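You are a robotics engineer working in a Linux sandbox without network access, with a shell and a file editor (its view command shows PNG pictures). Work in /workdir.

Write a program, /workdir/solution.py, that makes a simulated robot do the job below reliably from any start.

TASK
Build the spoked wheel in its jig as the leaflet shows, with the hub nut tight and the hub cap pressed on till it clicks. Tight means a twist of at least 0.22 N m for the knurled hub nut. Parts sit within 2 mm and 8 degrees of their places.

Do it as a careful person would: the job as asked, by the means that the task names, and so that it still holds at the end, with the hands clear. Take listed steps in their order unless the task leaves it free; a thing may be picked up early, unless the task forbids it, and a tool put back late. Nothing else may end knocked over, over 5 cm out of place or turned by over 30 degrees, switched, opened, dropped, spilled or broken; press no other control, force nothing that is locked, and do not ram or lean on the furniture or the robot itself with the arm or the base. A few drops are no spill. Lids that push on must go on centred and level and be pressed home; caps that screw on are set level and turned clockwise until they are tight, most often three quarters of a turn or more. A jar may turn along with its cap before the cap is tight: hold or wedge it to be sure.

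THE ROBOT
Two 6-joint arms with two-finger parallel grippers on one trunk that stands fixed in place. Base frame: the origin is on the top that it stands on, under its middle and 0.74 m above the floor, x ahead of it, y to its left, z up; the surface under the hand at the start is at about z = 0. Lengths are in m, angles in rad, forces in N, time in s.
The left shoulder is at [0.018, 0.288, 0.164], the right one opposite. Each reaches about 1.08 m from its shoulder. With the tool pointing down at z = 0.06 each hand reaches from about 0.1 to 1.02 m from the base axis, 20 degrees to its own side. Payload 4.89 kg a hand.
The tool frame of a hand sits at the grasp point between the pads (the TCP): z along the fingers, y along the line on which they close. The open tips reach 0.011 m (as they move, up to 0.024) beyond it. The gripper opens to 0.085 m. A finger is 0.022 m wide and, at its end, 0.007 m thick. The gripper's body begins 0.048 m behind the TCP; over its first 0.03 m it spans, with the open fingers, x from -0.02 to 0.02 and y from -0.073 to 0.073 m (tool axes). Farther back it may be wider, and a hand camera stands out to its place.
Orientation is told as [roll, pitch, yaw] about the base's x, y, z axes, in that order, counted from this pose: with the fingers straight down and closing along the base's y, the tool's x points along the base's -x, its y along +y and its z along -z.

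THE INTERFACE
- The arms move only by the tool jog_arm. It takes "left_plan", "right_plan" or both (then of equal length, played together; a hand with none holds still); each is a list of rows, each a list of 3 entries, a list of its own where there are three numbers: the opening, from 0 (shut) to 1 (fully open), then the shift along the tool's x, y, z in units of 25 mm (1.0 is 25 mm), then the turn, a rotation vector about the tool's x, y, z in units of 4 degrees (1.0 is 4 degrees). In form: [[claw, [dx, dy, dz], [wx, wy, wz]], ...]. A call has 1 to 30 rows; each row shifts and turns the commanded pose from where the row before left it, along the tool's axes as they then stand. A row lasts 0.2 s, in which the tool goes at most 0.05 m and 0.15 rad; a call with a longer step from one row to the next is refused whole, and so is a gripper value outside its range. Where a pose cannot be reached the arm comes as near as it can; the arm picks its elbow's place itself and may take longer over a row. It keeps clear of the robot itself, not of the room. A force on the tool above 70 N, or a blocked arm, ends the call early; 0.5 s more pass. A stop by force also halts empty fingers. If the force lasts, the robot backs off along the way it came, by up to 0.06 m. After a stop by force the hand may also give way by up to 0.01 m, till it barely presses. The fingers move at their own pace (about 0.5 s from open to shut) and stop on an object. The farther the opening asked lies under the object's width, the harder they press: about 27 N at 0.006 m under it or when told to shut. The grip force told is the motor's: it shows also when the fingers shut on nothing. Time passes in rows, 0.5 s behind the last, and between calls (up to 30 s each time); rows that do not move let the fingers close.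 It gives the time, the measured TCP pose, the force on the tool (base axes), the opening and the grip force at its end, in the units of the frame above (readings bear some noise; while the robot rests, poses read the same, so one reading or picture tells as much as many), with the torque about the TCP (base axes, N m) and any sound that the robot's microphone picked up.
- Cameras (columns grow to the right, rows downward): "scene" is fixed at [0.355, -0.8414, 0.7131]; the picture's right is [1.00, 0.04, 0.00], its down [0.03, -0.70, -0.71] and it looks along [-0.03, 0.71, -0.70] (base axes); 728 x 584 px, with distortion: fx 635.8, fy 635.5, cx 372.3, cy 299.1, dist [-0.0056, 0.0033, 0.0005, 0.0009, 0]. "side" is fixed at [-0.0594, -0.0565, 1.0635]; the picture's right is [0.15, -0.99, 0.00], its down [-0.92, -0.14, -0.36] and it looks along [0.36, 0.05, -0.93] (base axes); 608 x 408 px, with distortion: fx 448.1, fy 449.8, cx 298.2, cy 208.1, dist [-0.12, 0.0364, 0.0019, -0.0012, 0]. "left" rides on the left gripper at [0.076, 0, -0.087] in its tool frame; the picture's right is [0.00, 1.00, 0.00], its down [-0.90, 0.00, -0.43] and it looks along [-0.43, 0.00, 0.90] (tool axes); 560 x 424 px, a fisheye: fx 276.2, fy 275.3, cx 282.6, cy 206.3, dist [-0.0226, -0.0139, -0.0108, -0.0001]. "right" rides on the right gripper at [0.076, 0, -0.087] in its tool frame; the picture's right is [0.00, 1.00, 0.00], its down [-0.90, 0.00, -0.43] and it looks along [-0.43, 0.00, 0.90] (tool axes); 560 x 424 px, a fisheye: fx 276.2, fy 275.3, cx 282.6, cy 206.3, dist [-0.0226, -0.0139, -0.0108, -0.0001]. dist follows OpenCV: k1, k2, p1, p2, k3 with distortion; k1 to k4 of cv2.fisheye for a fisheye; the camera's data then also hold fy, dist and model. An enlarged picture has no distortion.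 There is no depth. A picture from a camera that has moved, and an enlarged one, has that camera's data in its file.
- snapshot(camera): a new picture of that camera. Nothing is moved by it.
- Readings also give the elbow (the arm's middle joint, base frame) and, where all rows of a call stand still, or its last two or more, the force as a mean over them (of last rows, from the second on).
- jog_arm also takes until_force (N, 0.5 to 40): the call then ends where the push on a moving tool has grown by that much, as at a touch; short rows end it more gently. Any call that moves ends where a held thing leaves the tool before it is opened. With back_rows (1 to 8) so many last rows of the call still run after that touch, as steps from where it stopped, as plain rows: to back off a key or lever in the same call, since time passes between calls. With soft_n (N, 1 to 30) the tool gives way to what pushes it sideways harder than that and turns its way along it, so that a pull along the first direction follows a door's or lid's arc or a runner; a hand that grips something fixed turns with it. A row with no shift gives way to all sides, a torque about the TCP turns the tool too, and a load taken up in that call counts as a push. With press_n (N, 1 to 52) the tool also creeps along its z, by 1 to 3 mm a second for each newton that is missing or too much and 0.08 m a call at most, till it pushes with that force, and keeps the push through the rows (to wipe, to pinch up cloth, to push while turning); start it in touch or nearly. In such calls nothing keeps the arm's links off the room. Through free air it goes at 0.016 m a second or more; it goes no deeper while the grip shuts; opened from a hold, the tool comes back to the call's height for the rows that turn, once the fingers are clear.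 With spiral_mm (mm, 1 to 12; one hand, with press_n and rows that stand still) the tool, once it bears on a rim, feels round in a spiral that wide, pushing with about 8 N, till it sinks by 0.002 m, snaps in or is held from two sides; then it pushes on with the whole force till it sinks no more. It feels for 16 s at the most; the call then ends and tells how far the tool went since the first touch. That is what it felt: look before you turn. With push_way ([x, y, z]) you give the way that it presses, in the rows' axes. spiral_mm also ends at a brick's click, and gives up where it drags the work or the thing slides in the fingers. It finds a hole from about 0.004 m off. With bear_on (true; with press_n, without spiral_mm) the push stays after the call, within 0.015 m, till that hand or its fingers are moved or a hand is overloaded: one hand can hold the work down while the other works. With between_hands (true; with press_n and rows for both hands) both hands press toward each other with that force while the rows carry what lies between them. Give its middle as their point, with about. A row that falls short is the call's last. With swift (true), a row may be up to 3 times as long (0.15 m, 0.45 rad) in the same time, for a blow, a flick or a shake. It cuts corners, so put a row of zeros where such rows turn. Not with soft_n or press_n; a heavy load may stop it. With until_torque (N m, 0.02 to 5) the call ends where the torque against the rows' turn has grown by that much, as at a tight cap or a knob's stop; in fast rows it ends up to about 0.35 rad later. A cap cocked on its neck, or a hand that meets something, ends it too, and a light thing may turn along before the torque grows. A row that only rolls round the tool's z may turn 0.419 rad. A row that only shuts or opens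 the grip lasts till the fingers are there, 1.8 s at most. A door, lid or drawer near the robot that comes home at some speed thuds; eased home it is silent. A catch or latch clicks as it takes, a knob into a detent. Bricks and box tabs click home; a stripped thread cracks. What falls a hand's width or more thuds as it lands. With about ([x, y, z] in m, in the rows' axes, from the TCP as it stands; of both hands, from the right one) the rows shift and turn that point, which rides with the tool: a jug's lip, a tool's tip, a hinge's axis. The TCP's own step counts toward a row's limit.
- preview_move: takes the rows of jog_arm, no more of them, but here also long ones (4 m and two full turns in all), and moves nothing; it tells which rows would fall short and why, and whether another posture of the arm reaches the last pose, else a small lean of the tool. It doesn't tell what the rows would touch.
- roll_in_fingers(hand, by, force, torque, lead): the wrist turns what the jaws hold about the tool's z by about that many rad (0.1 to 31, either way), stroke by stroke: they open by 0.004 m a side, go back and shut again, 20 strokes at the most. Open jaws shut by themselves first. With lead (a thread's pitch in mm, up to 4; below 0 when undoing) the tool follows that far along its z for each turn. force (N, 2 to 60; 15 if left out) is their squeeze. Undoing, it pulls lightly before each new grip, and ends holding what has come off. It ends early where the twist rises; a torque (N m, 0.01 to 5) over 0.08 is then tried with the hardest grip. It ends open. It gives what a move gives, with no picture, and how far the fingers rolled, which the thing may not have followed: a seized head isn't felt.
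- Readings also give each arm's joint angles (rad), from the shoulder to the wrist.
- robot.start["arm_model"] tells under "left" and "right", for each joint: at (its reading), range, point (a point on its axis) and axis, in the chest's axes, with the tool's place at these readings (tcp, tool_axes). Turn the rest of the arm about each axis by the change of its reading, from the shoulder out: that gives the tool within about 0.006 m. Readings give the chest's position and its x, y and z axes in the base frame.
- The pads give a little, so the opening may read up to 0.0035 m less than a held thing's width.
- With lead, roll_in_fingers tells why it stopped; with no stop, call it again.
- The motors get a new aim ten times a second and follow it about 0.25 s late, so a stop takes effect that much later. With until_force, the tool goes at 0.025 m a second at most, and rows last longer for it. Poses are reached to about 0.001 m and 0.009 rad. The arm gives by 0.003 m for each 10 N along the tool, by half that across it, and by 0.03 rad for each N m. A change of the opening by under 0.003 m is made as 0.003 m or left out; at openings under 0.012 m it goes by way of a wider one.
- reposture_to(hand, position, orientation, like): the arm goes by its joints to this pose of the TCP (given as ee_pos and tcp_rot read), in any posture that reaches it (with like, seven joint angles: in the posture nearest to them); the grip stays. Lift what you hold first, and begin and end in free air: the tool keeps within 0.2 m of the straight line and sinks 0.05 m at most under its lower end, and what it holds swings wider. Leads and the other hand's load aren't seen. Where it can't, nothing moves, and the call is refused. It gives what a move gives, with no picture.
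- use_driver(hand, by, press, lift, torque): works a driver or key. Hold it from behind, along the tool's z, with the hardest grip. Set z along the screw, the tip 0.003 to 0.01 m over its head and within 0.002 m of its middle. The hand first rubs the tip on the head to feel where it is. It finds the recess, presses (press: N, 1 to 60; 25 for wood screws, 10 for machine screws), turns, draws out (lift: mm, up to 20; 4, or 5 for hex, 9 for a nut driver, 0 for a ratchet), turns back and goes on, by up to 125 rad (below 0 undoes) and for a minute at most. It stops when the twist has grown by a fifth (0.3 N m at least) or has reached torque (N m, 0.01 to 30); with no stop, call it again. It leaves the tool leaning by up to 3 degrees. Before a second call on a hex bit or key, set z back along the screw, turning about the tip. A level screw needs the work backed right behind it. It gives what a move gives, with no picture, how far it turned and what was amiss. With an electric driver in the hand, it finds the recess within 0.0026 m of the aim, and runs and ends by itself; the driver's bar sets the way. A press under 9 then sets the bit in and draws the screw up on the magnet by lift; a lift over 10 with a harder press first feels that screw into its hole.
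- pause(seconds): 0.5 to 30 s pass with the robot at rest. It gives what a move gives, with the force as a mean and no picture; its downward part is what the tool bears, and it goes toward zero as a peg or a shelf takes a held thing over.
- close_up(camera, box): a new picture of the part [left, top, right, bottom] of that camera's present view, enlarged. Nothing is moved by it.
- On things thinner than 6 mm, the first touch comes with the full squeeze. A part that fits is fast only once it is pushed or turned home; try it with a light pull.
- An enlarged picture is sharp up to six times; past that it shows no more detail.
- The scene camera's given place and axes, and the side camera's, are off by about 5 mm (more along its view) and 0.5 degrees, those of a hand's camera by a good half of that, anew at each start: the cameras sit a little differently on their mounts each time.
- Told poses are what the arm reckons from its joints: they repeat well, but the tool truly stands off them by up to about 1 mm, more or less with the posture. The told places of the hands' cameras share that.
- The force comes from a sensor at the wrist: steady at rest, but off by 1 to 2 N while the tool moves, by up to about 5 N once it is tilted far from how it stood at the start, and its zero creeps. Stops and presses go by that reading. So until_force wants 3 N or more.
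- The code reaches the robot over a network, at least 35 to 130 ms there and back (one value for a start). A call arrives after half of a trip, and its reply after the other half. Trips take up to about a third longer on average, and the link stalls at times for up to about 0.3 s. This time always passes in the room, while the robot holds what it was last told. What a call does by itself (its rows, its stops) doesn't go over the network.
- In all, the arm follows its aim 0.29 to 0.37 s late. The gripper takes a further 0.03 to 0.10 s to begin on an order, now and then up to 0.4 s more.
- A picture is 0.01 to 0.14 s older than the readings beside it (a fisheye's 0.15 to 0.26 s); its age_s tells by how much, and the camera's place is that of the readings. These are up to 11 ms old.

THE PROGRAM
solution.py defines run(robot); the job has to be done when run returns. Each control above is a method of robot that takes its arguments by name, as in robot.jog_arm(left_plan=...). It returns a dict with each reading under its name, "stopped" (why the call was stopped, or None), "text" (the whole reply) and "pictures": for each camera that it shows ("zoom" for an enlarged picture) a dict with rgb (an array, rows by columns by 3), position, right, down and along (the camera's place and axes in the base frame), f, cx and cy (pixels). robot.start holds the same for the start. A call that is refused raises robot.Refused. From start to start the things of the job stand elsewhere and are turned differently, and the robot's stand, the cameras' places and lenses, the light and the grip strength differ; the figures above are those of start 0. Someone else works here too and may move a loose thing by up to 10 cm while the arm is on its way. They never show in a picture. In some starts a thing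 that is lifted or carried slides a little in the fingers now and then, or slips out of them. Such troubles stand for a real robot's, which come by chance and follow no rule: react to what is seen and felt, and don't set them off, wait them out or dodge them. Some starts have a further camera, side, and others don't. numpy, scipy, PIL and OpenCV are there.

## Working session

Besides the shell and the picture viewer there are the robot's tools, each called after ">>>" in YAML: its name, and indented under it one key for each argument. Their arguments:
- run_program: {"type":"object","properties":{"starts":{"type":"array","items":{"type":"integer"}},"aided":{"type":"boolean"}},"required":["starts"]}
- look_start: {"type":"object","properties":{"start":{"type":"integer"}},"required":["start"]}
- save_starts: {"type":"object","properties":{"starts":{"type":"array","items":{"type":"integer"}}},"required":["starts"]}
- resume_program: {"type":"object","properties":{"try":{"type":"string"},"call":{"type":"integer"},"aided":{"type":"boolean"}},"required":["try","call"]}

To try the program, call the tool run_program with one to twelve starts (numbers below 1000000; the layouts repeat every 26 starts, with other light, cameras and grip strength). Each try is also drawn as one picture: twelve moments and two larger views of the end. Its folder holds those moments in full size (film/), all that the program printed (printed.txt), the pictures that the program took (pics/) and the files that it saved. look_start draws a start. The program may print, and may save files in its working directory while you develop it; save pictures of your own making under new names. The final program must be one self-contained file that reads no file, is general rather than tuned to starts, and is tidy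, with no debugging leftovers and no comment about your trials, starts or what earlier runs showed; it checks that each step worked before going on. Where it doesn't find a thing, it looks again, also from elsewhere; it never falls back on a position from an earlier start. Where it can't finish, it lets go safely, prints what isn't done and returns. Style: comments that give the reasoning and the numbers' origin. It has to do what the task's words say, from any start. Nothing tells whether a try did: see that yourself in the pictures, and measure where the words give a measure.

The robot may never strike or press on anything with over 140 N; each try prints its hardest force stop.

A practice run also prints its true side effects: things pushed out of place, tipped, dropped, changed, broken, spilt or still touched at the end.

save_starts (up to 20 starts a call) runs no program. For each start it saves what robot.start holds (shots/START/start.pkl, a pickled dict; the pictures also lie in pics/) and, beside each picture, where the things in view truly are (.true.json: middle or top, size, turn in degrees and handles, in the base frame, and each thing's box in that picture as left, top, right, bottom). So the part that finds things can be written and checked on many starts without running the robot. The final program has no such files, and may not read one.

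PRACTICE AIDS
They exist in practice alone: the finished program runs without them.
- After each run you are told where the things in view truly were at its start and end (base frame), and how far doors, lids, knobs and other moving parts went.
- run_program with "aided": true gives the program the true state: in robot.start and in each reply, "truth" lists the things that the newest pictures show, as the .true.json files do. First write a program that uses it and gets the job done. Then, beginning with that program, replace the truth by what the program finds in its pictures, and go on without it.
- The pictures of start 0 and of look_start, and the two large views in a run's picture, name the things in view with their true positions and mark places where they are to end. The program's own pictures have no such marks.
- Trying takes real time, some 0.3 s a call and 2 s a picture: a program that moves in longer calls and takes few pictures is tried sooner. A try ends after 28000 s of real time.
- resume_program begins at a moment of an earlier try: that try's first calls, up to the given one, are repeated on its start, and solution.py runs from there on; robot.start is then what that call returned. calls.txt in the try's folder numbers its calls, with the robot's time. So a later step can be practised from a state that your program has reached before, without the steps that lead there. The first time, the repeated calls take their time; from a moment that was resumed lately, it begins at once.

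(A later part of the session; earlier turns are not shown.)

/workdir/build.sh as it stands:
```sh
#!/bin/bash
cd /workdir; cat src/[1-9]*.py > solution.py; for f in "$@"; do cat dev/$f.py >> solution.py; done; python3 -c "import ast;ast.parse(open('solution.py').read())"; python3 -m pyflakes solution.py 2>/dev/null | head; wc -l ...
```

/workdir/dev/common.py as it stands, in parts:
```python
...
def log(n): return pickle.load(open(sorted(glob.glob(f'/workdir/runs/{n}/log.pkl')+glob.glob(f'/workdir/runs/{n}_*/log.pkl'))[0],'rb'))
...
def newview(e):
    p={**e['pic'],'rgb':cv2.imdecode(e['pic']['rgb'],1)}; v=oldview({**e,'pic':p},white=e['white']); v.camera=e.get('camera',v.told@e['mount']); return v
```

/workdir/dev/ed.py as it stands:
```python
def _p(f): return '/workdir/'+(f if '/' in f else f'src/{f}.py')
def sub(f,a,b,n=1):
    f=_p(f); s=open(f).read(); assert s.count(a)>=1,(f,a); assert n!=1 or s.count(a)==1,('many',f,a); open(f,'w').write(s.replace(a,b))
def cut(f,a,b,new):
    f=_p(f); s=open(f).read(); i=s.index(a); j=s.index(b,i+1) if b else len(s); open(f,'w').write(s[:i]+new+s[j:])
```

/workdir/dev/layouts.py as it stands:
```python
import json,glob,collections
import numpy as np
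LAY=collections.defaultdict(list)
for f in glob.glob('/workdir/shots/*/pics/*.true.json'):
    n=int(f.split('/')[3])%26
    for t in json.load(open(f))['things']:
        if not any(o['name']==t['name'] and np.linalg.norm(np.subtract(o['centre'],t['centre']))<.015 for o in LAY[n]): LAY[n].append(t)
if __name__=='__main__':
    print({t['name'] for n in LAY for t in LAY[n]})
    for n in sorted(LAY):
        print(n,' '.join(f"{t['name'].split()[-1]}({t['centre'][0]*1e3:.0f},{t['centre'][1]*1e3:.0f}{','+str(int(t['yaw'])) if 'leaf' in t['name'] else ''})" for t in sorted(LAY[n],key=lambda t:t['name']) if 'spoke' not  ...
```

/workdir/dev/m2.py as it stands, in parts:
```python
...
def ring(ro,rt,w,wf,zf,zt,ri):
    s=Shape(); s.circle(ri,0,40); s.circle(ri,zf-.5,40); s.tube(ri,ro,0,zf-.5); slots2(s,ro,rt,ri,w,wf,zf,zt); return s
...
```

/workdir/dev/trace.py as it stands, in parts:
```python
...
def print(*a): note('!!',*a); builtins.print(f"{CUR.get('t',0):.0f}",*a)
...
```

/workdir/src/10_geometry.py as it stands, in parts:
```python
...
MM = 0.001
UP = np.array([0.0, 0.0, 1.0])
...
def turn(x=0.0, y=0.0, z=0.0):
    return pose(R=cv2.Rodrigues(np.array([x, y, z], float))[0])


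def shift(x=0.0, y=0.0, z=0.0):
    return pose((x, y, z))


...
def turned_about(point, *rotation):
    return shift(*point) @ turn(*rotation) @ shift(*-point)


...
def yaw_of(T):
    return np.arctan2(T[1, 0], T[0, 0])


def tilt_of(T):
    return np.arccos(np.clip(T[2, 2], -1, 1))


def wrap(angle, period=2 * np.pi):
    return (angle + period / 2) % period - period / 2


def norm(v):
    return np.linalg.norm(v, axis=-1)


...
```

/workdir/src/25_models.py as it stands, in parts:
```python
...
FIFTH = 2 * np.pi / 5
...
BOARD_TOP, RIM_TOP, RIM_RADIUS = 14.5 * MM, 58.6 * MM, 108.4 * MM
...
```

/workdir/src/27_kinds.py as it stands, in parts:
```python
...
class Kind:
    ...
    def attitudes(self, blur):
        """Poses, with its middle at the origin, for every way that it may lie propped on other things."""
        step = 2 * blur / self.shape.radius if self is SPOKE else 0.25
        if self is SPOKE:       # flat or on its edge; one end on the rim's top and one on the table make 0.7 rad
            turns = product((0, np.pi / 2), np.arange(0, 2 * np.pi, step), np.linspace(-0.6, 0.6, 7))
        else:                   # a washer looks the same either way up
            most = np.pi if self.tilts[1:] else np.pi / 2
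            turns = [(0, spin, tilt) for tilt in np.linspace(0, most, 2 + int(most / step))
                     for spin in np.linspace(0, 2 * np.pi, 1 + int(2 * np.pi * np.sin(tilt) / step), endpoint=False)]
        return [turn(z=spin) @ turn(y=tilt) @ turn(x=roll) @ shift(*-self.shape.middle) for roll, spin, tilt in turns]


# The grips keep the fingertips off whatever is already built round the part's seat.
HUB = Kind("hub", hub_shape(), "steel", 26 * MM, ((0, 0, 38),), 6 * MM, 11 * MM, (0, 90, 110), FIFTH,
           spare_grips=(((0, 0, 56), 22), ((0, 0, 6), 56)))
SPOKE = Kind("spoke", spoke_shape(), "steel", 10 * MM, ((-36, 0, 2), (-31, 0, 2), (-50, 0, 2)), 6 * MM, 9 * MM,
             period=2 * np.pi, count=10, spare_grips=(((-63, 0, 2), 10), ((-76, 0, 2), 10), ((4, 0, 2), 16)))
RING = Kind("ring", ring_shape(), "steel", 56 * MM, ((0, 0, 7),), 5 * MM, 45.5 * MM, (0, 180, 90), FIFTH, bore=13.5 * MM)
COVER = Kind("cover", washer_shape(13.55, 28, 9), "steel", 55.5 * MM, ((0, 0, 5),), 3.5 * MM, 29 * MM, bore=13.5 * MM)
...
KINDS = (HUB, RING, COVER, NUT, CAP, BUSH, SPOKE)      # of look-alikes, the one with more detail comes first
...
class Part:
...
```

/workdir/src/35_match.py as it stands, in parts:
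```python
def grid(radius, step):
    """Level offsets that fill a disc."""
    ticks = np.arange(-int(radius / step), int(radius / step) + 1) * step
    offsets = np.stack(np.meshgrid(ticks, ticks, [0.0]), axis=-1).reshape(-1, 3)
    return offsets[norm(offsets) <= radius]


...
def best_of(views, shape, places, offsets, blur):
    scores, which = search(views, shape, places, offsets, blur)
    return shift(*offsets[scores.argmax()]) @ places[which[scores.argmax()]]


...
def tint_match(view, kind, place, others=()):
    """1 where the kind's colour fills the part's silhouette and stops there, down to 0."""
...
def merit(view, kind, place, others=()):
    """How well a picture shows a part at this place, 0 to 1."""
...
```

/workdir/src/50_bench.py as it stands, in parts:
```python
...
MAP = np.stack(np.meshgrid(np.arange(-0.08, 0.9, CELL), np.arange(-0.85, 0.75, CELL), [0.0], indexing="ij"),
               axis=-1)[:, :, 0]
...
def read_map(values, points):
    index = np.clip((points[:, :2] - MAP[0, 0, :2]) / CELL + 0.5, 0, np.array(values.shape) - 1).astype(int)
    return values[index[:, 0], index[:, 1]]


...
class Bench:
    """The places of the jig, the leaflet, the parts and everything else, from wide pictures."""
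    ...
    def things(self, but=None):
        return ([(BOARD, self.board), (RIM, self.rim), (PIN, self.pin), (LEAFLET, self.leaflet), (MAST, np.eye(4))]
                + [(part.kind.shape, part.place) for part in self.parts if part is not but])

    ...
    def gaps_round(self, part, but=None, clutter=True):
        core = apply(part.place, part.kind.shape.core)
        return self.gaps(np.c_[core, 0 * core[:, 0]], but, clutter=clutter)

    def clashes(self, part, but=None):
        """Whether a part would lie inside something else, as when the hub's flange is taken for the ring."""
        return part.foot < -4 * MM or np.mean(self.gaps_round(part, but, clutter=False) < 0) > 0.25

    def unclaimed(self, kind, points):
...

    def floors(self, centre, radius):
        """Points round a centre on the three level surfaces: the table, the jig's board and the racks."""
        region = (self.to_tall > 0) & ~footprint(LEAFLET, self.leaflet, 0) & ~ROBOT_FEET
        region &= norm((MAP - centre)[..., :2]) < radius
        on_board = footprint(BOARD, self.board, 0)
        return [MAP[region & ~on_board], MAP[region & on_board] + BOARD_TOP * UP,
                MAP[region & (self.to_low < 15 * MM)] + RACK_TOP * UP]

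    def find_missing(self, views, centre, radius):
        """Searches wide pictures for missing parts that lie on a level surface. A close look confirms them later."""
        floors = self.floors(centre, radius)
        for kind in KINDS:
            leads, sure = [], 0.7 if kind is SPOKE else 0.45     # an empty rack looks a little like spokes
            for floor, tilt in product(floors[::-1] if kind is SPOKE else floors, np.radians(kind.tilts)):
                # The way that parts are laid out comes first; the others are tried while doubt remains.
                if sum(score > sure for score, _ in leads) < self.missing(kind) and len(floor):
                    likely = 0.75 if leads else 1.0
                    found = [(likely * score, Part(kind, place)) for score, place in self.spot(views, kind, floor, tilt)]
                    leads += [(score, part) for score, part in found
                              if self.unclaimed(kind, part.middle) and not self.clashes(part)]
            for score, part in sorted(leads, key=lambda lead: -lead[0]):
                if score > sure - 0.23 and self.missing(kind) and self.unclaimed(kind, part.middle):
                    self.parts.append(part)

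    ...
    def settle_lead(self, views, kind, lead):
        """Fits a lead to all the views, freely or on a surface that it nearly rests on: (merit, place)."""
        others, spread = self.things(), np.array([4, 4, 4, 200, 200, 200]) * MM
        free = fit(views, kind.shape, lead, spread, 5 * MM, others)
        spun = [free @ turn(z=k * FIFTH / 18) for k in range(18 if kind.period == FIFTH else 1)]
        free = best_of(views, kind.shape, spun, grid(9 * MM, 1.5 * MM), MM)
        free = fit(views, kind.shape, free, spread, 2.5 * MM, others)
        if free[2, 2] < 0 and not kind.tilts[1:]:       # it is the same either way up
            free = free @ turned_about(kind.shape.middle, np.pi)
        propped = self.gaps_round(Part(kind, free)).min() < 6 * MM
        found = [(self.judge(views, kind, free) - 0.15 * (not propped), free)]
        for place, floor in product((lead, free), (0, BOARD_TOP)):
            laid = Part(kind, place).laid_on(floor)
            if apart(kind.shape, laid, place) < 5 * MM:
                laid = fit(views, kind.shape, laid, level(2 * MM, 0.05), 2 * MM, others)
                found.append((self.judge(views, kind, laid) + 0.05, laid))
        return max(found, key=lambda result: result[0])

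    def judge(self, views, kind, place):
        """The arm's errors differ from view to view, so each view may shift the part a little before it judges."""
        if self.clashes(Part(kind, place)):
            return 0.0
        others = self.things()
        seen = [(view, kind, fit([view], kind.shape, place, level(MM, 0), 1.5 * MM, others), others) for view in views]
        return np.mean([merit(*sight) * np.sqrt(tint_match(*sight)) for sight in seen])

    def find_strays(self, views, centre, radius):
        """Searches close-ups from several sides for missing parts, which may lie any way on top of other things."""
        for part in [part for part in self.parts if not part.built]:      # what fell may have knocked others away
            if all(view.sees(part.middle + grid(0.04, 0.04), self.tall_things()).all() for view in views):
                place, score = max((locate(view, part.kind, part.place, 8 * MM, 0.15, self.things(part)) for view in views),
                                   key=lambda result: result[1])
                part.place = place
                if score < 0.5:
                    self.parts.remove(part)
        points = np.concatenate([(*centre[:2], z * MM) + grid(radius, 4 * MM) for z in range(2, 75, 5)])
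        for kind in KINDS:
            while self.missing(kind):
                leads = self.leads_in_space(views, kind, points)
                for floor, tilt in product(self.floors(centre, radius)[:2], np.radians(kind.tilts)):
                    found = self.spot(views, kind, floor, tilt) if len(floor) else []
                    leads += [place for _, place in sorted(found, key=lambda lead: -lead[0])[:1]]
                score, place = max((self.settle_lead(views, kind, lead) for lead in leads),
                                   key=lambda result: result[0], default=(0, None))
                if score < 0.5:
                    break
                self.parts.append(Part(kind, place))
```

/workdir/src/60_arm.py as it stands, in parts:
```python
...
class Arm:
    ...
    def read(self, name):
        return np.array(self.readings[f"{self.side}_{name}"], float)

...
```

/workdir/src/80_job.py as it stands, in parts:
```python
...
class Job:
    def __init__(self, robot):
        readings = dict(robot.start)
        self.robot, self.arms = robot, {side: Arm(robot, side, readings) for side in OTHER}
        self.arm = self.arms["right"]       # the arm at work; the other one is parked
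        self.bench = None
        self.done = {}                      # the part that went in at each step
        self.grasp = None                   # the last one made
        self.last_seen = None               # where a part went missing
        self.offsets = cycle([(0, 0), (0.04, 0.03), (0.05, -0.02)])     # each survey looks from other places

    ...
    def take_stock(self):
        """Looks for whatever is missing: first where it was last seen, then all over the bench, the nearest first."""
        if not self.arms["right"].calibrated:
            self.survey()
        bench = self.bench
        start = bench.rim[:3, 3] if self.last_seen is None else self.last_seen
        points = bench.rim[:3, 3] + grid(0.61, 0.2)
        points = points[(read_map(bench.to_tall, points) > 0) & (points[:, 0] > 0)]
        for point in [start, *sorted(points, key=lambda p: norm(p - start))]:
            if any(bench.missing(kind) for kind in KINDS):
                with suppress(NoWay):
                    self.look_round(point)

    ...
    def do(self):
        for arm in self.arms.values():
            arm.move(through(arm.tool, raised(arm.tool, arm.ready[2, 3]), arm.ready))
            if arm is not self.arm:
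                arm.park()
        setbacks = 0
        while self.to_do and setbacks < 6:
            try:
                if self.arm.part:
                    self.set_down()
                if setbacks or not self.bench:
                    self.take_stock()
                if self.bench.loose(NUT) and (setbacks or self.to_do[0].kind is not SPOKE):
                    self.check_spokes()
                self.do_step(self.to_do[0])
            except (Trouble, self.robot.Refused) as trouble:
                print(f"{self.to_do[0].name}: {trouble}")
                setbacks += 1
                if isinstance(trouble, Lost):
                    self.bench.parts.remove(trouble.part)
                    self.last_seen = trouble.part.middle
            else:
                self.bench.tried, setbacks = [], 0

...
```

View /workdir/view/s.jpg

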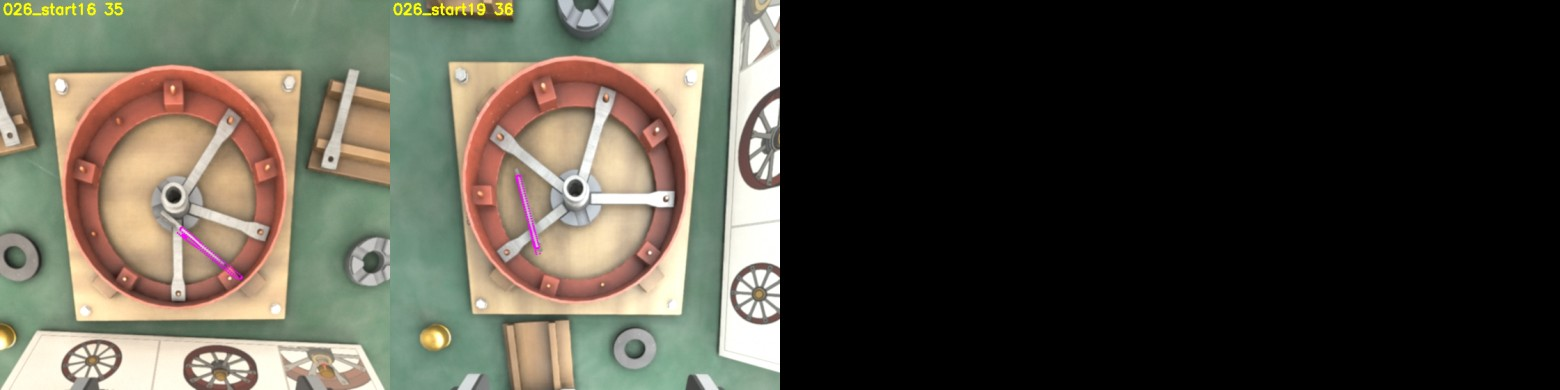

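```bash
cd /workdir; cat > /tmp/e15.py <<'EOF'
exec(open('/workdir/dev/ed.py').read())
sub('27_kinds','''        return [turn(z=spin) @ turn(y=tilt) @ turn(x=roll) @ shift(*-self.shape.middle) for roll, spin, tilt in turns]
''','''        return [turn(z=spin) @ turn(y=tilt) @ turn(x=roll) @ shift(*-self.shape.middle) for roll, spin, tilt in turns]

    def slips(self):
        """Moves that leave most of its edges where they are, so that a fit can't find them."""
        if self is SPOKE:
            return [shift(x * MM) @ turned_about(self.shape.middle, 0, 0, spin)
                    for x in range(-36, 37, 3) for spin in (0, np.pi)]
        return [turn(z=k * FIFTH / 18) for k in range(18 if self.period else 1)]
''')
sub('50_bench','''        spun = [free @ turn(z=k * FIFTH / 18) for k in range(18 if kind.period == FIFTH else 1)]
        free = best_of(views, kind.shape, spun, grid(9 * MM, 1.5 * MM), MM)
''','''        free = best_of(views, kind.shape, free @ kind.slips(), grid(9 * MM, 1.5 * MM), MM)
''')
sub('50_bench','''    def clashes(self, part, but=None):
        """Whether a part would lie inside something else, as when the hub's flange is taken for the ring."""
        return part.foot < -4 * MM or np.mean(self.gaps_round(part, but, clutter=False) < 0) > 0.25
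''','''    def buried(self, part, but=None):
        """The share of a part that would lie inside other things."""
        return 1.0 if part.foot < -4 * MM else np.mean(self.gaps_round(part, but, clutter=False) < 0)

    def clashes(self, part, but=None):
        """Whether a part can't be there, as when the hub's flange is taken for the ring."""
        return self.buried(part, but) > 0.25
''')
sub('50_bench','''        return np.mean([merit(*sight) * np.sqrt(tint_match(*sight)) for sight in seen])
''','''        looks = np.mean([merit(*sight) * np.sqrt(tint_match(*sight)) for sight in seen])
        return looks - self.buried(Part(kind, place))
''')
EOF
python3 /tmp/e15.py; python3 dev/t13.py 026_start16:35 026_start19:36; grep -c hunt runs/*/trace.txt 2>/dev/null | head -0; for r in runs/0*; do n=$(grep -c "  strays" $r/trace.txt 2>/dev/null); [ "${n:-0}" -gt 0 ] && echo -n "$(basename $r):$n "; done
```

```text
026_start16 35 30s [(0.74, 78), (0.72, 78), (0.72, 78), (0.71, 78), (0.48, 87), (0.4, 78)] spoke [342. -18.  32.] [ 0. -0. -0.] 79 
026_start19 36 43s [(0.75, 80), (0.45, 79), (0.41, 88), (0.38, 81), (0.37, 0), (0.27, 24)] spoke [254. -48.  32.] [-1. -0.  0.] 85 
023_start13:2 023_start2:6 023_start21:3 024_start23:73 025_start14:2 025_start2:6 025_start21:3 025_start23:5 025_start3:1 026_start15:1 026_start16:7 026_start18:5 026_start19:7 026_start20:6 026_start25:2 
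```

```bash
cd /workdir; cat dev/t4.py; (python3 dev/t13.py 023_start13 023_start21 025_start14 025_start21 025_start3 026_start25 > /tmp/a.txt 2>&1 &) ; timeout 560 python3 dev/t13.py 023_start2 025_start23 026_start18 > /tmp/b.txt 2>&1; cat /tmp/a.txt /tmp/b.txt | cut -c1-200
```

```text
exec(open('dev/common.py').read())
exec(open('dev/layouts.py').read().split("if __name__")[0])
cv2.setNumThreads(1)
for r in sys.argv[1:]:
    n=int(r.split('start')[1])%26; L=log(r)
    if r.startswith('019'): V=[oldview(e,white=white_of(e['pic']['rgb'])) for e in L if e['tag']=='wide']
    else:
        m=next(e['mount'] for e in L if e['hand']=='right' and e['tag'] not in('survey','calibrate')); V=[newview({**e,'mount':m}) for e in L[:5]]
    t=time.time(); B=Bench(V); B.find_missing(V,B.rim[:3,3],.65); out=[]
    for p in B.parts:
        x=min([x for x in LAY[n] if x['name'].endswith(p.kind.name)],key=lambda x:norm(p.middle-x['centre']))
        if norm(p.middle-x['centre'])>.011 or abs(tilt_of(p.place)-np.radians(x['tilt']))>.2 or (p.kind is SPOKE and abs(wrap(yaw_of(p.place)-np.radians(x['yaw'])))>.2): out.append((p.kind.name,p.middle,round(tilt_of(p.place),1)))
    print(r,len(B.parts),out,round(time.time()-t))
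023_start2 21 33s [(0.98, 9), (0.98, 9), (0.49, 9), (0.49, 9), (0.44, 10), (0.43, 27)] spoke [328. -97.  23.] [ 0.  1. -1.] 171 
023_start2 48 25s [(0.76, 0), (0.76, 0), (0.76, 0), (0.56, 180), (0.33, 180), (0.22, 90)] ring [491. 221.   8.] [-0.  1.  0.] 0 
023_start2 60 24s [(0.69, 90), (0.62, 90), (0.44, 90), (0.37, 90), (0.19, 0), (0.17, 180)] ring [442. 274.  28.] [-1.  1. -0.] 90 
023_start2 68 13s [(0.29, 90), (0.28, 87), (0.05, 0), (0.05, 180), (0.05, 0), (0.05, 180)] 
023_start2 74 16s [(0.37, 90), (0.33, 88), (0.05, 0), (0.05, 180), (0.05, 0), (0.05, 180)] 
023_start2 80 16s [(0.35, 90), (0.12, 90), (0.07, 180), (0.05, 0), (0.05, 180), (0.05, 0)] 
025_start23 10 3s [] 
025_start23 16 2s [] 
025_start23 22 2s [] 
025_start23 28 20s [(0.77, 83), (0.74, 83), (0.73, 83), (0.46, 83), (0.36, 180), (0.34, 98)] bush [ 369. -195.    9.] None None 
025_start23 112 17s [(0.88, 0), (0.87, 0), (0.85, 0), (0.41, 25), (0.36, 180), (0.35, 180)] bush [ 295. -251.   18.] None None 
026_start18 11 30s [(0.2, 0), (0.13, 90), (0.09, 110), (0.02, 67), (0.0, 72), (0.0, 70)] 
026_start18 17 40s [(0.8, 110), (0.8, 110), (0.79, 110), (0.79, 110), (0.2, 0), (0.18, 90)] hub [289. 158.  21.] [ 0. -0. -0.] 110 
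026_start18 23 39s [(0.78, 110), (0.77, 110), (0.75, 110), (0.24, 90), (0.24, 67), (0.15, 0)] hub [289. 158.  21.] [ 0. -0. -0.] 110 
026_start18 29 44s [(0.8, 110), (0.8, 110), (0.79, 110), (0.78, 110), (0.23, 0), (0.19, 90)] hub [289. 158.  21.] [ 0. -0. -0.] 110 
026_start18 35 37s [(0.8, 110), (0.79, 110), (0.78, 110), (0.21, 0), (0.19, 90), (0.0, 70)] hub [289. 158.  21.] [ 0. -0. -0.] 110 
```

```bash
cd /workdir; sleep 45; cat /tmp/a.txt | cut -c1-200; cat > dev/t17.py <<'EOF'
# survey scores of spokes: least accepted true score, best false score
exec(open('dev/common.py').read())
exec(open('dev/layouts.py').read().split("if __name__")[0])
cv2.setNumThreads(1)
_s=Bench.spot; S=[]
def spot(self,views,kind,*a):
    r=_s(self,views,kind,*a); S.extend((kind,s,Part(kind,p)) for s,p in r); return r
Bench.spot=spot
for r in sys.argv[1:]:
    n=int(r.split('start')[1])%26; L=log(r); S.clear()
    m=next(e['mount'] for e in L if e['hand']=='right' and e['tag'] not in('survey','calibrate')); V=[newview({**e,'mount':m}) for e in L[:5]]
    t=time.time(); B=Bench(V); B.find_missing(V,B.rim[:3,3],.65); out=[]
    for p in B.parts:
        x=min([x for x in LAY[n] if x['name'].endswith(p.kind.name)],key=lambda x:norm(p.middle-x['centre']))
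        if norm(p.middle-x['centre'])>.011 or abs(tilt_of(p.place)-np.radians(x['tilt']))>.2 or (p.kind is SPOKE and abs(wrap(yaw_of(p.place)-np.radians(x['yaw'])))>.2): out.append((p.kind.name,p.middle,round(tilt_of(p.place),1)))
    sc=lambda q: max(s for k,s,p in S if p.place is q.place)
    print(r,len(B.parts),out,round(time.time()-t),'spokes',np.round(sorted(sc(p) for p in B.parts if p.kind is SPOKE)[:3],2),'others',np.round([sc(p) for p in B.parts if p.kind is not SPOKE],2),flush=True)
EOF
(python3 dev/t17.py 026_start15 026_start16 026_start18 026_start19 026_start20 026_start25 024_start5 024_start11 021_start4 021_start8 > /tmp/c.txt 2>&1 &); python3 dev/t17.py 025_start12 025_start14 025_start2 025_start21 025_start23 025_start3 025_start7 025_start9 021_start17 021_start24; sleep 10; cat /tmp/c.txt
```

```text
023_start13 11 40s [(0.81, 0), (0.81, 0), (0.81, 0), (0.81, 0), (0.33, 90), (0.27, 110)] hub [345. 269.  31.] [-0.  1. -0.] 0 
023_start13 23 45s [(0.97, 2), (0.97, 2), (0.97, 2), (0.97, 2), (0.59, 0), (0.47, 20)] spoke [ 233. -188.   23.] [-0.  1.  1.] 0 
023_start21 11 37s [(0.85, 0), (0.85, 0), (0.85, 0), (0.85, 0), (0.3, 110), (0.2, 90)] hub [357. 227.  31.] [ 1. -0. -0.] 0 
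023_start21 28 37s [(1.04, 0), (1.04, 0), (1.04, 0), (0.48, 20), (0.25, 33), (0.22, 86)] spoke [201. 120.   2.] [-0. -1.  0.] 0 
023_start21 35 35s [(1.05, 0), (1.05, 0), (1.05, 0), (1.05, 0), (0.45, 16), (0.15, 0)] spoke [198. 128.   2.] [ 0.  0. -0.] 0 
025_start14 60 42s [(0.99, 1), (0.98, 1), (0.98, 1), (0.98, 1), (0.72, 21), (0.38, 35)] spoke [ 213. -262.   10.] None None 
025_start14 71 34s [(0.93, 1), (0.63, 19), (0.61, 22), (0.16, 87), (0.11, 4), (0.05, 89)] spoke [197. -85.  46.] None None 
025_start21 89 16s [(0.82, 0), (0.79, 0), (0.58, 11), (0.57, 180), (0.38, 147), (0.3, 25)] cap [ 474. -441.   10.] None None 
025_start21 95 17s [(0.79, 0), (0.57, 180), (0.46, 154), (0.34, 93), (0.32, 93), (0.29, 76)] cap [ 473. -443.   10.] None None 
025_start21 102 18s [(0.85, 0), (0.84, 0), (0.59, 180), (0.57, 23), (0.56, 180), (0.47, 28)] cap [ 473. -443.   10.] None None 
025_start3 11 33s [(0.83, 0), (0.83, 0), (0.83, 0), (0.45, 5), (0.39, 110), (0.31, 110)] hub [318. 405.  31.] None None 
026_start25 11 23s [(0.81, 0), (0.8, 0), (0.37, 14), (0.08, 94), (0.05, 90), (0.05, 110)] hub [481. 143.  31.] [ 0.  0. -0.] 0 
026_start25 38 66s [(0.99, 1), (0.99, 2), (0.78, 9), (0.63, 17), (0.47, 33), (0.43, 0)] spoke [211. 331.  22.] [ 1.  0. -0.] 0 
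025_start12 16 [] 53 spokes [0.65 0.65 0.66] others [0.68 0.69 0.88 0.87 0.43 0.78]
025_start14 16 [] 31 spokes [0.82 0.83 0.85] others [0.62 0.7  0.74 0.87 0.52 0.91]
025_start2 16 [] 34 spokes [0.75 0.8  0.81] others [0.59 0.66 0.81 0.85 0.37 0.87]
025_start21 16 [] 31 spokes [0.84 0.86 0.88] others [0.68 0.74 0.84 0.67 0.47 0.87]
025_start23 16 [] 52 spokes [0.66 0.74 0.78] others [0.66 0.62 0.76 0.91 0.45 0.35]
025_start3 16 [] 32 spokes [0.85 0.86 0.86] others [0.64 0.74 0.82 0.81 0.55 0.93]
025_start7 16 [] 38 spokes [0.85 0.85 0.87] others [0.65 0.68 0.72 0.9  0.44 0.93]
025_start9 16 [] 36 spokes [0.84 0.84 0.87] others [0.66 0.72 0.83 0.8  0.41 0.72]
021_start17 16 [] 45 spokes [0.7  0.74 0.75] others [0.62 0.69 0.79 0.85 0.48 0.67]
021_start24 16 [] 51 spokes [0.69 0.82 0.84] others [0.57 0.71 0.78 0.79 0.36 0.57]
026_start15 16 [] 32 spokes [0.85 0.85 0.86] others [0.63 0.75 0.92 0.9  0.51 0.73]
026_start16 16 [] 31 spokes [0.78 0.78 0.78] others [0.52 0.71 0.75 0.95 0.46 0.55]
026_start18 16 [('cap', array([ 0.566, -0.386,  0.012]), np.float64(3.1))] 48 spokes [0.61 0.67 0.69] others [0.51 0.66 0.7  0.86 0.33 0.88]
026_start19 16 [] 34 spokes [0.79 0.8  0.82] others [0.52 0.71 0.74 0.86 0.23 0.7 ]
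026_start20 16 [] 31 spokes [0.79 0.84 0.85] others [0.68 0.64 0.83 0.91 0.54 0.52]
026_start25 16 [] 31 spokes [0.83 0.84 0.85] others [0.6  0.76 0.89 0.9  0.63 0.9 ]
024_start5 16 [] 36 spokes [0.75 0.82 0.83] others [0.62 0.74 0.74 0.88 0.36 0.66]
024_start11 16 [] 31 spokes [0.81 0.83 0.88] others [0.55 0.63 0.81 0.79 0.53 0.54]
021_start4 16 [] 31 spokes [0.83 0.84 0.85] others [0.52 0.63 0.75 0.74 0.52 0.79]
021_start8 16 [] 43 spokes [0.62 0.62 0.64] others [0.6  0.74 0.8  0.55 0.54 0.74]
```

```bash
cd /workdir; cat > /tmp/e16.py <<'EOF'
exec(open('/workdir/dev/ed.py').read())
sub('50_bench','''    def floors(self, centre, radius):
        """Points round a centre on the three level surfaces: the table, the jig's board and the racks."""
''','''    def floors(self, kind, centre, radius):
        """Points round a centre on the three level surfaces: the table, the jig's board and the racks."""
''')
sub('50_bench','''        return [MAP[region & ~on_board], MAP[region & on_board] + BOARD_TOP * UP,
''','''        # What passes for clutter may be a part not yet found, but a spoke is too narrow for that.
        on_table = ~on_board & ((self.to_low > 0) | (kind is not SPOKE))
        return [MAP[region & on_table], MAP[region & on_board] + BOARD_TOP * UP,
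''')
sub('50_bench','''        floors = self.floors(centre, radius)
        for kind in KINDS:
''','''        for kind in KINDS:
            floors = self.floors(kind, centre, radius)
''')
sub('50_bench','self.floors(centre, radius)[:2]','self.floors(kind, centre, radius)[:2]')
sub('80_job','''        self.last_seen = None               # where a part went missing
''','''        self.last_seen = []                 # where parts went missing in the present step, the latest first
''')
cut('80_job','''        start = bench.rim[:3, 3] if self.last_seen''','''            if any(bench.missing''','''        likely = self.last_seen or [bench.rim[:3, 3]]
        points = bench.rim[:3, 3] + grid(0.61, 0.2)
        points = points[(read_map(bench.to_tall, points) > 0) & (points[:, 0] > 0)]
        for point in [*likely, *sorted(points, key=lambda p: norm(p - likely[0]))]:
''')
sub('80_job','''            self.last_seen = None
            raise''','''            self.last_seen = []
            raise''')
sub('80_job','''                    self.last_seen = trouble.part.middle
''','''                    point = trouble.part.middle
                    self.last_seen = [point, *(other for other in self.last_seen if norm((other - point)[:2]) > 0.08)]
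''')
sub('80_job','''self.bench.tried, setbacks = [], 0''','''self.bench.tried, self.last_seen, setbacks = [], [], 0''')
EOF
python3 /tmp/e16.py; ./build.sh trace drops
```

```text
2131 solution.py
```

>>> run_program:
  starts: [15,16,18,19,20,2]
  aided: true

```text
start 15: the program ran to its end; ended at 582 s after 285 calls; force stops 0; side effects: none; picture: runs/027_start15/film.png
truly, at the start (base frame, m): wheel hub middle [0.39, 0.417, 0.031], turned 153.0 degrees; slotted hub ring middle [0.347, 0.165, 0.008], turned 26.0 degrees; hub cover middle [0.498, -0.319, 0.005], turned -170.0 degrees; steel spoke middle [0.179, 0.329, 0.022], turned 10.0 degrees; steel spoke middle [0.187, 0.291, 0.022], turned 10.0 degrees; steel spoke middle [0.195, 0.252, 0.022], turned 12.0 degrees; steel spoke middle [0.202, 0.214, 0.022], turned 13.0 degrees; steel spoke middle [0.21, 0.176, 0.022], turned 12.0 degrees; steel spoke middle [0.181, -0.221, 0.022], turned 17.0 degrees; steel spoke middle [0.191, -0.259, 0.022], turned 15.0 degrees; steel spoke middle [0.202, -0.296, 0.022], turned 14.0 degrees; steel spoke middle [0.212, -0.334, 0.022], turned 15.0 degrees; steel spoke middle [0.223, -0.371, 0.022], turned 17.0 degrees; flanged axle bush middle [0.218, -0.474, 0.018], turned -54.0 degrees; knurled hub nut middle [0.305, -0.454, 0.006], turned -41.0 degrees; domed hub cap middle [0.348, -0.213, 0.012], turned -95.0 degrees
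truly, at the end (base frame, m): wheel hub middle [0.306, -0.034, 0.046], turned 126.0 degrees; slotted hub ring middle [0.347, 0.165, 0.008], turned 26.0 degrees; hub cover middle [0.498, -0.319, 0.005], turned -170.0 degrees; steel spoke middle [0.366, -0.034, 0.029], turned 0.0 degrees; steel spoke middle [0.257, -0.07, 0.029], turned -144.0 degrees; steel spoke middle [0.233, -0.051, 0.027], turned -77.0 degrees; steel spoke middle [0.325, 0.023, 0.029], turned 72.0 degrees; steel spoke middle [0.257, 0.0, 0.029], turned 145.0 degrees; steel spoke middle [0.181, -0.221, 0.022], turned 17.0 degrees; steel spoke middle [0.191, -0.259, 0.022], turned 15.0 degrees; steel spoke middle [0.202, -0.296, 0.022], turned 14.0 degrees; steel spoke middle [0.212, -0.334, 0.022], turned 15.0 degrees; steel spoke middle [0.223, -0.371, 0.022], turned 17.0 degrees; flanged axle bush middle [0.218, -0.474, 0.018], turned -54.0 degrees; knurled hub nut middle [0.305, -0.454, 0.006], turned -41.0 degrees; domed hub cap middle [0.348, -0.213, 0.012], turned -95.0 degrees
273 lower spoke 5: the spoke DROPPED at [317. -68. 126.]
335 lower spoke 5: the spoke was not between the fingers as they closed
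380 lower spoke 5: the spoke seems to lie where no hand can get at it
423 lower spoke 5: the spoke seems to lie where no hand can get at it
525 lower spoke 5: the spoke seems to lie where no hand can get at it
577 lower spoke 5: the spoke seems to lie where no hand can get at it
582 Not done: lower spoke 5, ring, upper spoke 1, upper spoke 2, upper spoke 3, upper spoke 4, upper spoke 5, cover, nut, bush, cap
582 END left 11 cpu 391 refusals 0

start 16: the program ran to its end; ended at 1885 s after 966 calls; force stops 0; side effects: none; picture: runs/027_start16/film.png
truly, at the start (base frame, m): wheel hub middle [0.329, 0.398, 0.031], turned 93.0 degrees; slotted hub ring middle [0.368, 0.196, 0.008], turned -64.0 degrees; hub cover middle [0.359, -0.233, 0.005], turned 59.0 degrees; steel spoke middle [0.255, 0.289, 0.022], turned -12.0 degrees; steel spoke middle [0.248, 0.251, 0.022], turned -12.0 degrees; steel spoke middle [0.241, 0.212, 0.022], turned -10.0 degrees; steel spoke middle [0.233, 0.174, 0.022], turned -9.0 degrees; steel spoke middle [0.226, 0.136, 0.022], turned -11.0 degrees; steel spoke middle [0.2, -0.215, 0.022], turned 12.0 degrees; steel spoke middle [0.208, -0.254, 0.022], turned 10.0 degrees; steel spoke middle [0.215, -0.292, 0.022], turned 9.0 degrees; steel spoke middle [0.222, -0.331, 0.022], turned 10.0 degrees; steel spoke middle [0.229, -0.369, 0.022], turned 12.0 degrees; flanged axle bush middle [0.584, -0.268, 0.018], turned -111.0 degrees; knurled hub nut middle [0.322, -0.391, 0.006], turned 168.0 degrees; domed hub cap middle [0.457, -0.268, 0.012], turned -156.0 degrees
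truly, at the end (base frame, m): wheel hub middle [0.306, -0.035, 0.046], turned 54.0 degrees; slotted hub ring middle [0.319, -0.426, 0.008], turned -60.0 degrees; hub cover middle [0.371, 0.199, 0.005], turned 84.0 degrees; steel spoke middle [0.366, -0.034, 0.029], turned 1.0 degrees; steel spoke middle [0.445, 0.249, 0.002], turned 121.0 degrees; steel spoke middle [0.325, -0.092, 0.029], turned -71.0 degrees; steel spoke middle [0.293, -0.225, 0.002], turned 60.0 degrees; steel spoke middle [0.257, 0.0, 0.029], turned 145.0 degrees; steel spoke middle [0.37, 0.399, 0.002], turned 90.0 degrees; steel spoke middle [0.12, -0.15, 0.002], turned 89.0 degrees; steel spoke middle [0.57, 0.3, 0.002], turned -61.0 degrees; steel spoke middle [0.419, 0.324, 0.002], turned 0.0 degrees; steel spoke middle [0.443, -0.376, 0.002], turned -180.0 degrees; flanged axle bush middle [0.584, -0.268, 0.018], turned -111.0 degrees; knurled hub nut middle [0.368, -0.203, 0.006], turned -163.0 degrees; domed hub cap middle [0.457, -0.268, 0.012], turned -156.0 degrees
119 lower spoke 1: the spoke is not where it was seen
286 lower spoke 4: the spoke DROPPED at [334. -15. 126.]
380 lower spoke 4: the spoke was not between the fingers as they closed
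440 lower spoke 4: the spoke was not between the fingers as they closed
500 lower spoke 4: the spoke was not between the fingers as they closed
570 lower spoke 4: the spoke slipped out of the fingers
766 upper spoke 2: the spoke DROPPED at [288.  22. 125.]
967 upper spoke 5: the spoke DROPPED at [335. -56. 126.]
1074 upper spoke 5: the spoke was not between the fingers as they closed
1140 upper spoke 5: the spoke was not between the fingers as they closed
1244 cover: the cover DROPPED at [ 359. -232.  112.]
1328 nut: the nut DROPPED at [ 365. -181.  126.]
1353 lower spoke 2: lower spoke 2 was knocked out of its seat
1398 lower spoke 2: lower spoke 5 was knocked out of its seat
1786 lower spoke 2: the spoke has slid too far in the fingers
1804 lower spoke 1: lower spoke 1 was knocked out of its seat
1868 lower spoke 1: the spoke has slid too far in the fingers
1885 Not done: lower spoke 1, lower spoke 2, lower spoke 3, lower spoke 4, lower spoke 5, ring, upper spoke 1, upper spoke 2, upper spoke 3, upper spoke 4, upper spoke 5, cover, nut, bush, cap
1885 END left 15 cpu 985 refusals 0

start 18: the program ran to its end; ended at 398 s after 148 calls; force stops 0; side effects: none; picture: runs/027_start18/film.png
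truly, at the start (base frame, m): wheel hub middle [0.293, 0.419, 0.031], turned -93.0 degrees; slotted hub ring middle [0.392, 0.154, 0.008], turned 81.0 degrees; hub cover middle [0.356, -0.2, 0.005], turned -117.0 degrees; steel spoke middle [0.213, 0.309, 0.022], turned 4.0 degrees; steel spoke middle [0.216, 0.271, 0.022], turned 4.0 degrees; steel spoke middle [0.22, 0.232, 0.022], turned 6.0 degrees; steel spoke middle [0.223, 0.193, 0.022], turned 7.0 degrees; steel spoke middle [0.227, 0.154, 0.022], turned 5.0 degrees; steel spoke middle [0.17, -0.205, 0.022], turned 23.0 degrees; steel spoke middle [0.184, -0.241, 0.022], turned 21.0 degrees; steel spoke middle [0.199, -0.278, 0.022], turned 20.0 degrees; steel spoke middle [0.213, -0.314, 0.022], turned 21.0 degrees; steel spoke middle [0.227, -0.35, 0.022], turned 23.0 degrees; flanged axle bush middle [0.314, -0.276, 0.018], turned -19.0 degrees; knurled hub nut middle [0.435, -0.313, 0.006], turned -75.0 degrees; domed hub cap middle [0.564, -0.385, 0.012], turned -64.0 degrees
truly, at the end (base frame, m): wheel hub middle [0.293, 0.419, 0.031], turned -93.0 degrees; slotted hub ring middle [0.392, 0.154, 0.008], turned 81.0 degrees; hub cover middle [0.356, -0.2, 0.005], turned -117.0 degrees; steel spoke middle [0.213, 0.309, 0.022], turned 4.0 degrees; steel spoke middle [0.216, 0.271, 0.022], turned 4.0 degrees; steel spoke middle [0.22, 0.232, 0.022], turned 6.0 degrees; steel spoke middle [0.223, 0.193, 0.022], turned 7.0 degrees; steel spoke middle [0.227, 0.154, 0.022], turned 5.0 degrees; steel spoke middle [0.17, -0.205, 0.022], turned 23.0 degrees; steel spoke middle [0.184, -0.241, 0.022], turned 21.0 degrees; steel spoke middle [0.199, -0.278, 0.022], turned 20.0 degrees; steel spoke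 middle [0.213, -0.314, 0.022], turned 21.0 degrees; steel spoke middle [0.227, -0.35, 0.022], turned 23.0 degrees; flanged axle bush middle [0.314, -0.276, 0.018], turned -19.0 degrees; knurled hub nut middle [0.435, -0.313, 0.006], turned -75.0 degrees; domed hub cap middle [0.564, -0.385, 0.012], turned -64.0 degrees
85 hub: the hub is not where it was seen
140 hub: the hub seems to lie where no hand can get at it
261 hub: the hub is not where it was seen
398 hub: the hub is not where it was seen
398 too many hunts
398 END left 16 cpu 506 refusals 0

start 19: the program ran to its end; ended at 379 s after 162 calls; force stops 0; side effects: none; picture: runs/027_start19/film.png
truly, at the start (base frame, m): wheel hub middle [0.539, 0.353, 0.031], turned -26.0 degrees; slotted hub ring middle [0.315, 0.151, 0.008], turned 149.0 degrees; hub cover middle [0.381, -0.212, 0.005], turned 132.0 degrees; steel spoke middle [0.21, 0.313, 0.022], turned -5.0 degrees; steel spoke middle [0.208, 0.274, 0.022], turned -5.0 degrees; steel spoke middle [0.206, 0.235, 0.022], turned -3.0 degrees; steel spoke middle [0.203, 0.196, 0.022], turned -2.0 degrees; steel spoke middle [0.201, 0.157, 0.022], turned -3.0 degrees; steel spoke middle [0.254, -0.193, 0.022], turned 5.0 degrees; steel spoke middle [0.257, -0.232, 0.022], turned 3.0 degrees; steel spoke middle [0.259, -0.271, 0.022], turned 2.0 degrees; steel spoke middle [0.261, -0.31, 0.022], turned 3.0 degrees; steel spoke middle [0.264, -0.349, 0.022], turned 5.0 degrees; flanged axle bush middle [0.488, -0.276, 0.018], turned -162.0 degrees; knurled hub nut middle [0.454, -0.332, 0.006], turned 97.0 degrees; domed hub cap middle [0.124, -0.197, 0.012], turned -20.0 degrees
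truly, at the end (base frame, m): wheel hub middle [0.539, 0.353, 0.031], turned -26.0 degrees; slotted hub ring middle [0.315, 0.151, 0.008], turned 149.0 degrees; hub cover middle [0.381, -0.212, 0.005], turned 132.0 degrees; steel spoke middle [0.21, 0.313, 0.022], turned -5.0 degrees; steel spoke middle [0.208, 0.274, 0.022], turned -5.0 degrees; steel spoke middle [0.206, 0.235, 0.022], turned -3.0 degrees; steel spoke middle [0.203, 0.196, 0.022], turned -2.0 degrees; steel spoke middle [0.201, 0.157, 0.022], turned -3.0 degrees; steel spoke middle [0.254, -0.193, 0.022], turned 5.0 degrees; steel spoke middle [0.257, -0.232, 0.022], turned 3.0 degrees; steel spoke middle [0.259, -0.271, 0.022], turned 2.0 degrees; steel spoke middle [0.261, -0.31, 0.022], turned 3.0 degrees; steel spoke middle [0.264, -0.349, 0.022], turned 5.0 degrees; flanged axle bush middle [0.488, -0.276, 0.018], turned -162.0 degrees; knurled hub nut middle [0.454, -0.332, 0.006], turned 97.0 degrees; domed hub cap middle [0.124, -0.197, 0.012], turned -20.0 degrees
87 hub: the hub is not where it was seen
176 hub: the hub is not where it was seen
378 too many hunts
378 END left 16 cpu 551 refusals 16

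start 20: the program ran to its end; ended at 880 s after 438 calls; force stops 0; side effects: none; picture: runs/027_start20/film.png
truly, at the start (base frame, m): wheel hub middle [0.426, 0.155, 0.031], turned -169.0 degrees; slotted hub ring middle [0.175, 0.304, 0.008], turned 29.0 degrees; hub cover middle [0.43, -0.27, 0.005], turned -180.0 degrees; steel spoke middle [0.295, 0.354, 0.022], turned -9.0 degrees; steel spoke middle [0.289, 0.316, 0.022], turned -9.0 degrees; steel spoke middle [0.284, 0.277, 0.022], turned -8.0 degrees; steel spoke middle [0.278, 0.239, 0.022], turned -7.0 degrees; steel spoke middle [0.273, 0.2, 0.022], turned -8.0 degrees; steel spoke middle [0.24, -0.193, 0.022], turned 4.0 degrees; steel spoke middle [0.242, -0.232, 0.022], turned 3.0 degrees; steel spoke middle [0.244, -0.271, 0.022], turned 2.0 degrees; steel spoke middle [0.246, -0.31, 0.022], turned 3.0 degrees; steel spoke middle [0.248, -0.349, 0.022], turned 4.0 degrees; flanged axle bush middle [0.536, -0.246, 0.018], turned -179.0 degrees; knurled hub nut middle [0.28, -0.414, 0.006], turned -43.0 degrees; domed hub cap middle [0.457, -0.41, 0.012], turned 77.0 degrees
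truly, at the end (base frame, m): wheel hub middle [0.306, -0.036, 0.046], turned -18.0 degrees; slotted hub ring middle [0.306, -0.035, 0.04], turned 18.0 degrees; hub cover middle [0.43, -0.27, 0.005], turned -180.0 degrees; steel spoke middle [0.325, 0.023, 0.029], turned 72.0 degrees; steel spoke middle [0.258, 0.0, 0.029], turned 143.0 degrees; steel spoke middle [0.258, -0.071, 0.029], turned -144.0 degrees; steel spoke middle [0.278, 0.239, 0.022], turned -7.0 degrees; steel spoke middle [0.126, 0.19, 0.002], turned 31.0 degrees; steel spoke middle [0.325, -0.091, 0.029], turned -72.0 degrees; steel spoke middle [0.366, -0.035, 0.029], turned 1.0 degrees; steel spoke middle [0.244, -0.271, 0.022], turned 2.0 degrees; steel spoke middle [0.246, -0.31, 0.022], turned 3.0 degrees; steel spoke middle [0.248, -0.349, 0.022], turned 4.0 degrees; flanged axle bush middle [0.536, -0.246, 0.018], turned -179.0 degrees; knurled hub nut middle [0.28, -0.414, 0.006], turned -43.0 degrees; domed hub cap middle [0.457, -0.41, 0.012], turned 77.0 degrees
100 hub: the hub DROPPED at [290.  -5. 120.]
242 lower spoke 1: the spoke DROPPED at [340. -34. 127.]
527 upper spoke 1: the spoke DROPPED at [330.  44. 126.]
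595 upper spoke 1: the spoke was not between the fingers as they closed
665 upper spoke 1: the spoke was not between the fingers as they closed
729 upper spoke 1: the spoke was not between the fingers as they closed
817 upper spoke 1: the spoke was not between the fingers as they closed
874 upper spoke 1: the spoke slipped out of the fingers
880 Not done: upper spoke 1, upper spoke 2, upper spoke 3, upper spoke 4, upper spoke 5, cover, nut, bush, cap
880 END left 9 cpu 465 refusals 2

start 2: the program ran to its end; ended at 1176 s after 655 calls; force stops 0; side effects: none; picture: runs/027_start2/film.png
truly, at the start (base frame, m): wheel hub middle [0.389, 0.129, 0.031], turned -29.0 degrees; slotted hub ring middle [0.432, 0.276, 0.008], turned -118.0 degrees; hub cover middle [0.321, -0.47, 0.005], turned 83.0 degrees; steel spoke middle [0.269, 0.294, 0.022], turned 2.0 degrees; steel spoke middle [0.271, 0.255, 0.022], turned 3.0 degrees; steel spoke middle [0.274, 0.216, 0.022], turned 4.0 degrees; steel spoke middle [0.276, 0.177, 0.022], turned 5.0 degrees; steel spoke middle [0.279, 0.138, 0.022], turned 4.0 degrees; steel spoke middle [0.267, -0.222, 0.022], turned 1.0 degrees; steel spoke middle [0.266, -0.261, 0.022], turned -1.0 degrees; steel spoke middle [0.266, -0.3, 0.022], turned -2.0 degrees; steel spoke middle [0.266, -0.339, 0.022], turned -1.0 degrees; steel spoke middle [0.265, -0.378, 0.022], turned 1.0 degrees; flanged axle bush middle [0.414, -0.374, 0.018], turned 128.0 degrees; knurled hub nut middle [0.087, -0.189, 0.006], turned 56.0 degrees; domed hub cap middle [0.162, -0.256, 0.012], turned 154.0 degrees
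truly, at the end (base frame, m): wheel hub middle [0.306, -0.035, 0.046], turned -18.0 degrees; slotted hub ring middle [0.306, -0.035, 0.04], turned -125.0 degrees; hub cover middle [0.121, 0.175, 0.005], turned -122.0 degrees; steel spoke middle [0.257, -0.071, 0.029], turned -143.0 degrees; steel spoke middle [0.355, 0.0, 0.046], turned 35.0 degrees; steel spoke middle [0.546, -0.374, 0.002], turned 1.0 degrees; steel spoke middle [0.325, -0.091, 0.029], turned -72.0 degrees; steel spoke middle [0.258, 0.001, 0.029], turned 144.0 degrees; steel spoke middle [0.325, 0.023, 0.029], turned 72.0 degrees; steel spoke middle [0.366, -0.034, 0.029], turned 0.0 degrees; steel spoke middle [0.355, -0.07, 0.046], turned -36.0 degrees; steel spoke middle [0.288, -0.092, 0.046], turned -107.0 degrees; steel spoke middle [0.421, 0.275, 0.002], turned 150.0 degrees; flanged axle bush middle [0.414, -0.374, 0.018], turned 128.0 degrees; knurled hub nut middle [0.087, -0.188, 0.006], turned 56.0 degrees; domed hub cap middle [0.162, -0.256, 0.012], turned 154.0 degrees
237 lower spoke 4: the spoke DROPPED at [335. -13. 127.]
412 ring: the ring DROPPED at [432. 276. 116.]
640 upper spoke 5: the spoke DROPPED at [354. -70. 124.]
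749 cover: the cover DROPPED at [336. -52. 128.]
868 nut: the nut slipped out of the fingers
902 upper spoke 2: upper spoke 2 was knocked out of its seat
948 upper spoke 2: upper spoke 4 was knocked out of its seat
1068 upper spoke 2: the spoke has slid too far in the fingers
1081 upper spoke 1: upper spoke 1 was knocked out of its seat
1160 upper spoke 1: the spoke has slid too far in the fingers
1176 Not done: upper spoke 1, upper spoke 2, upper spoke 3, upper spoke 4, upper spoke 5, cover, nut, bush, cap
1176 END left 9 cpu 617 refusals 0
```

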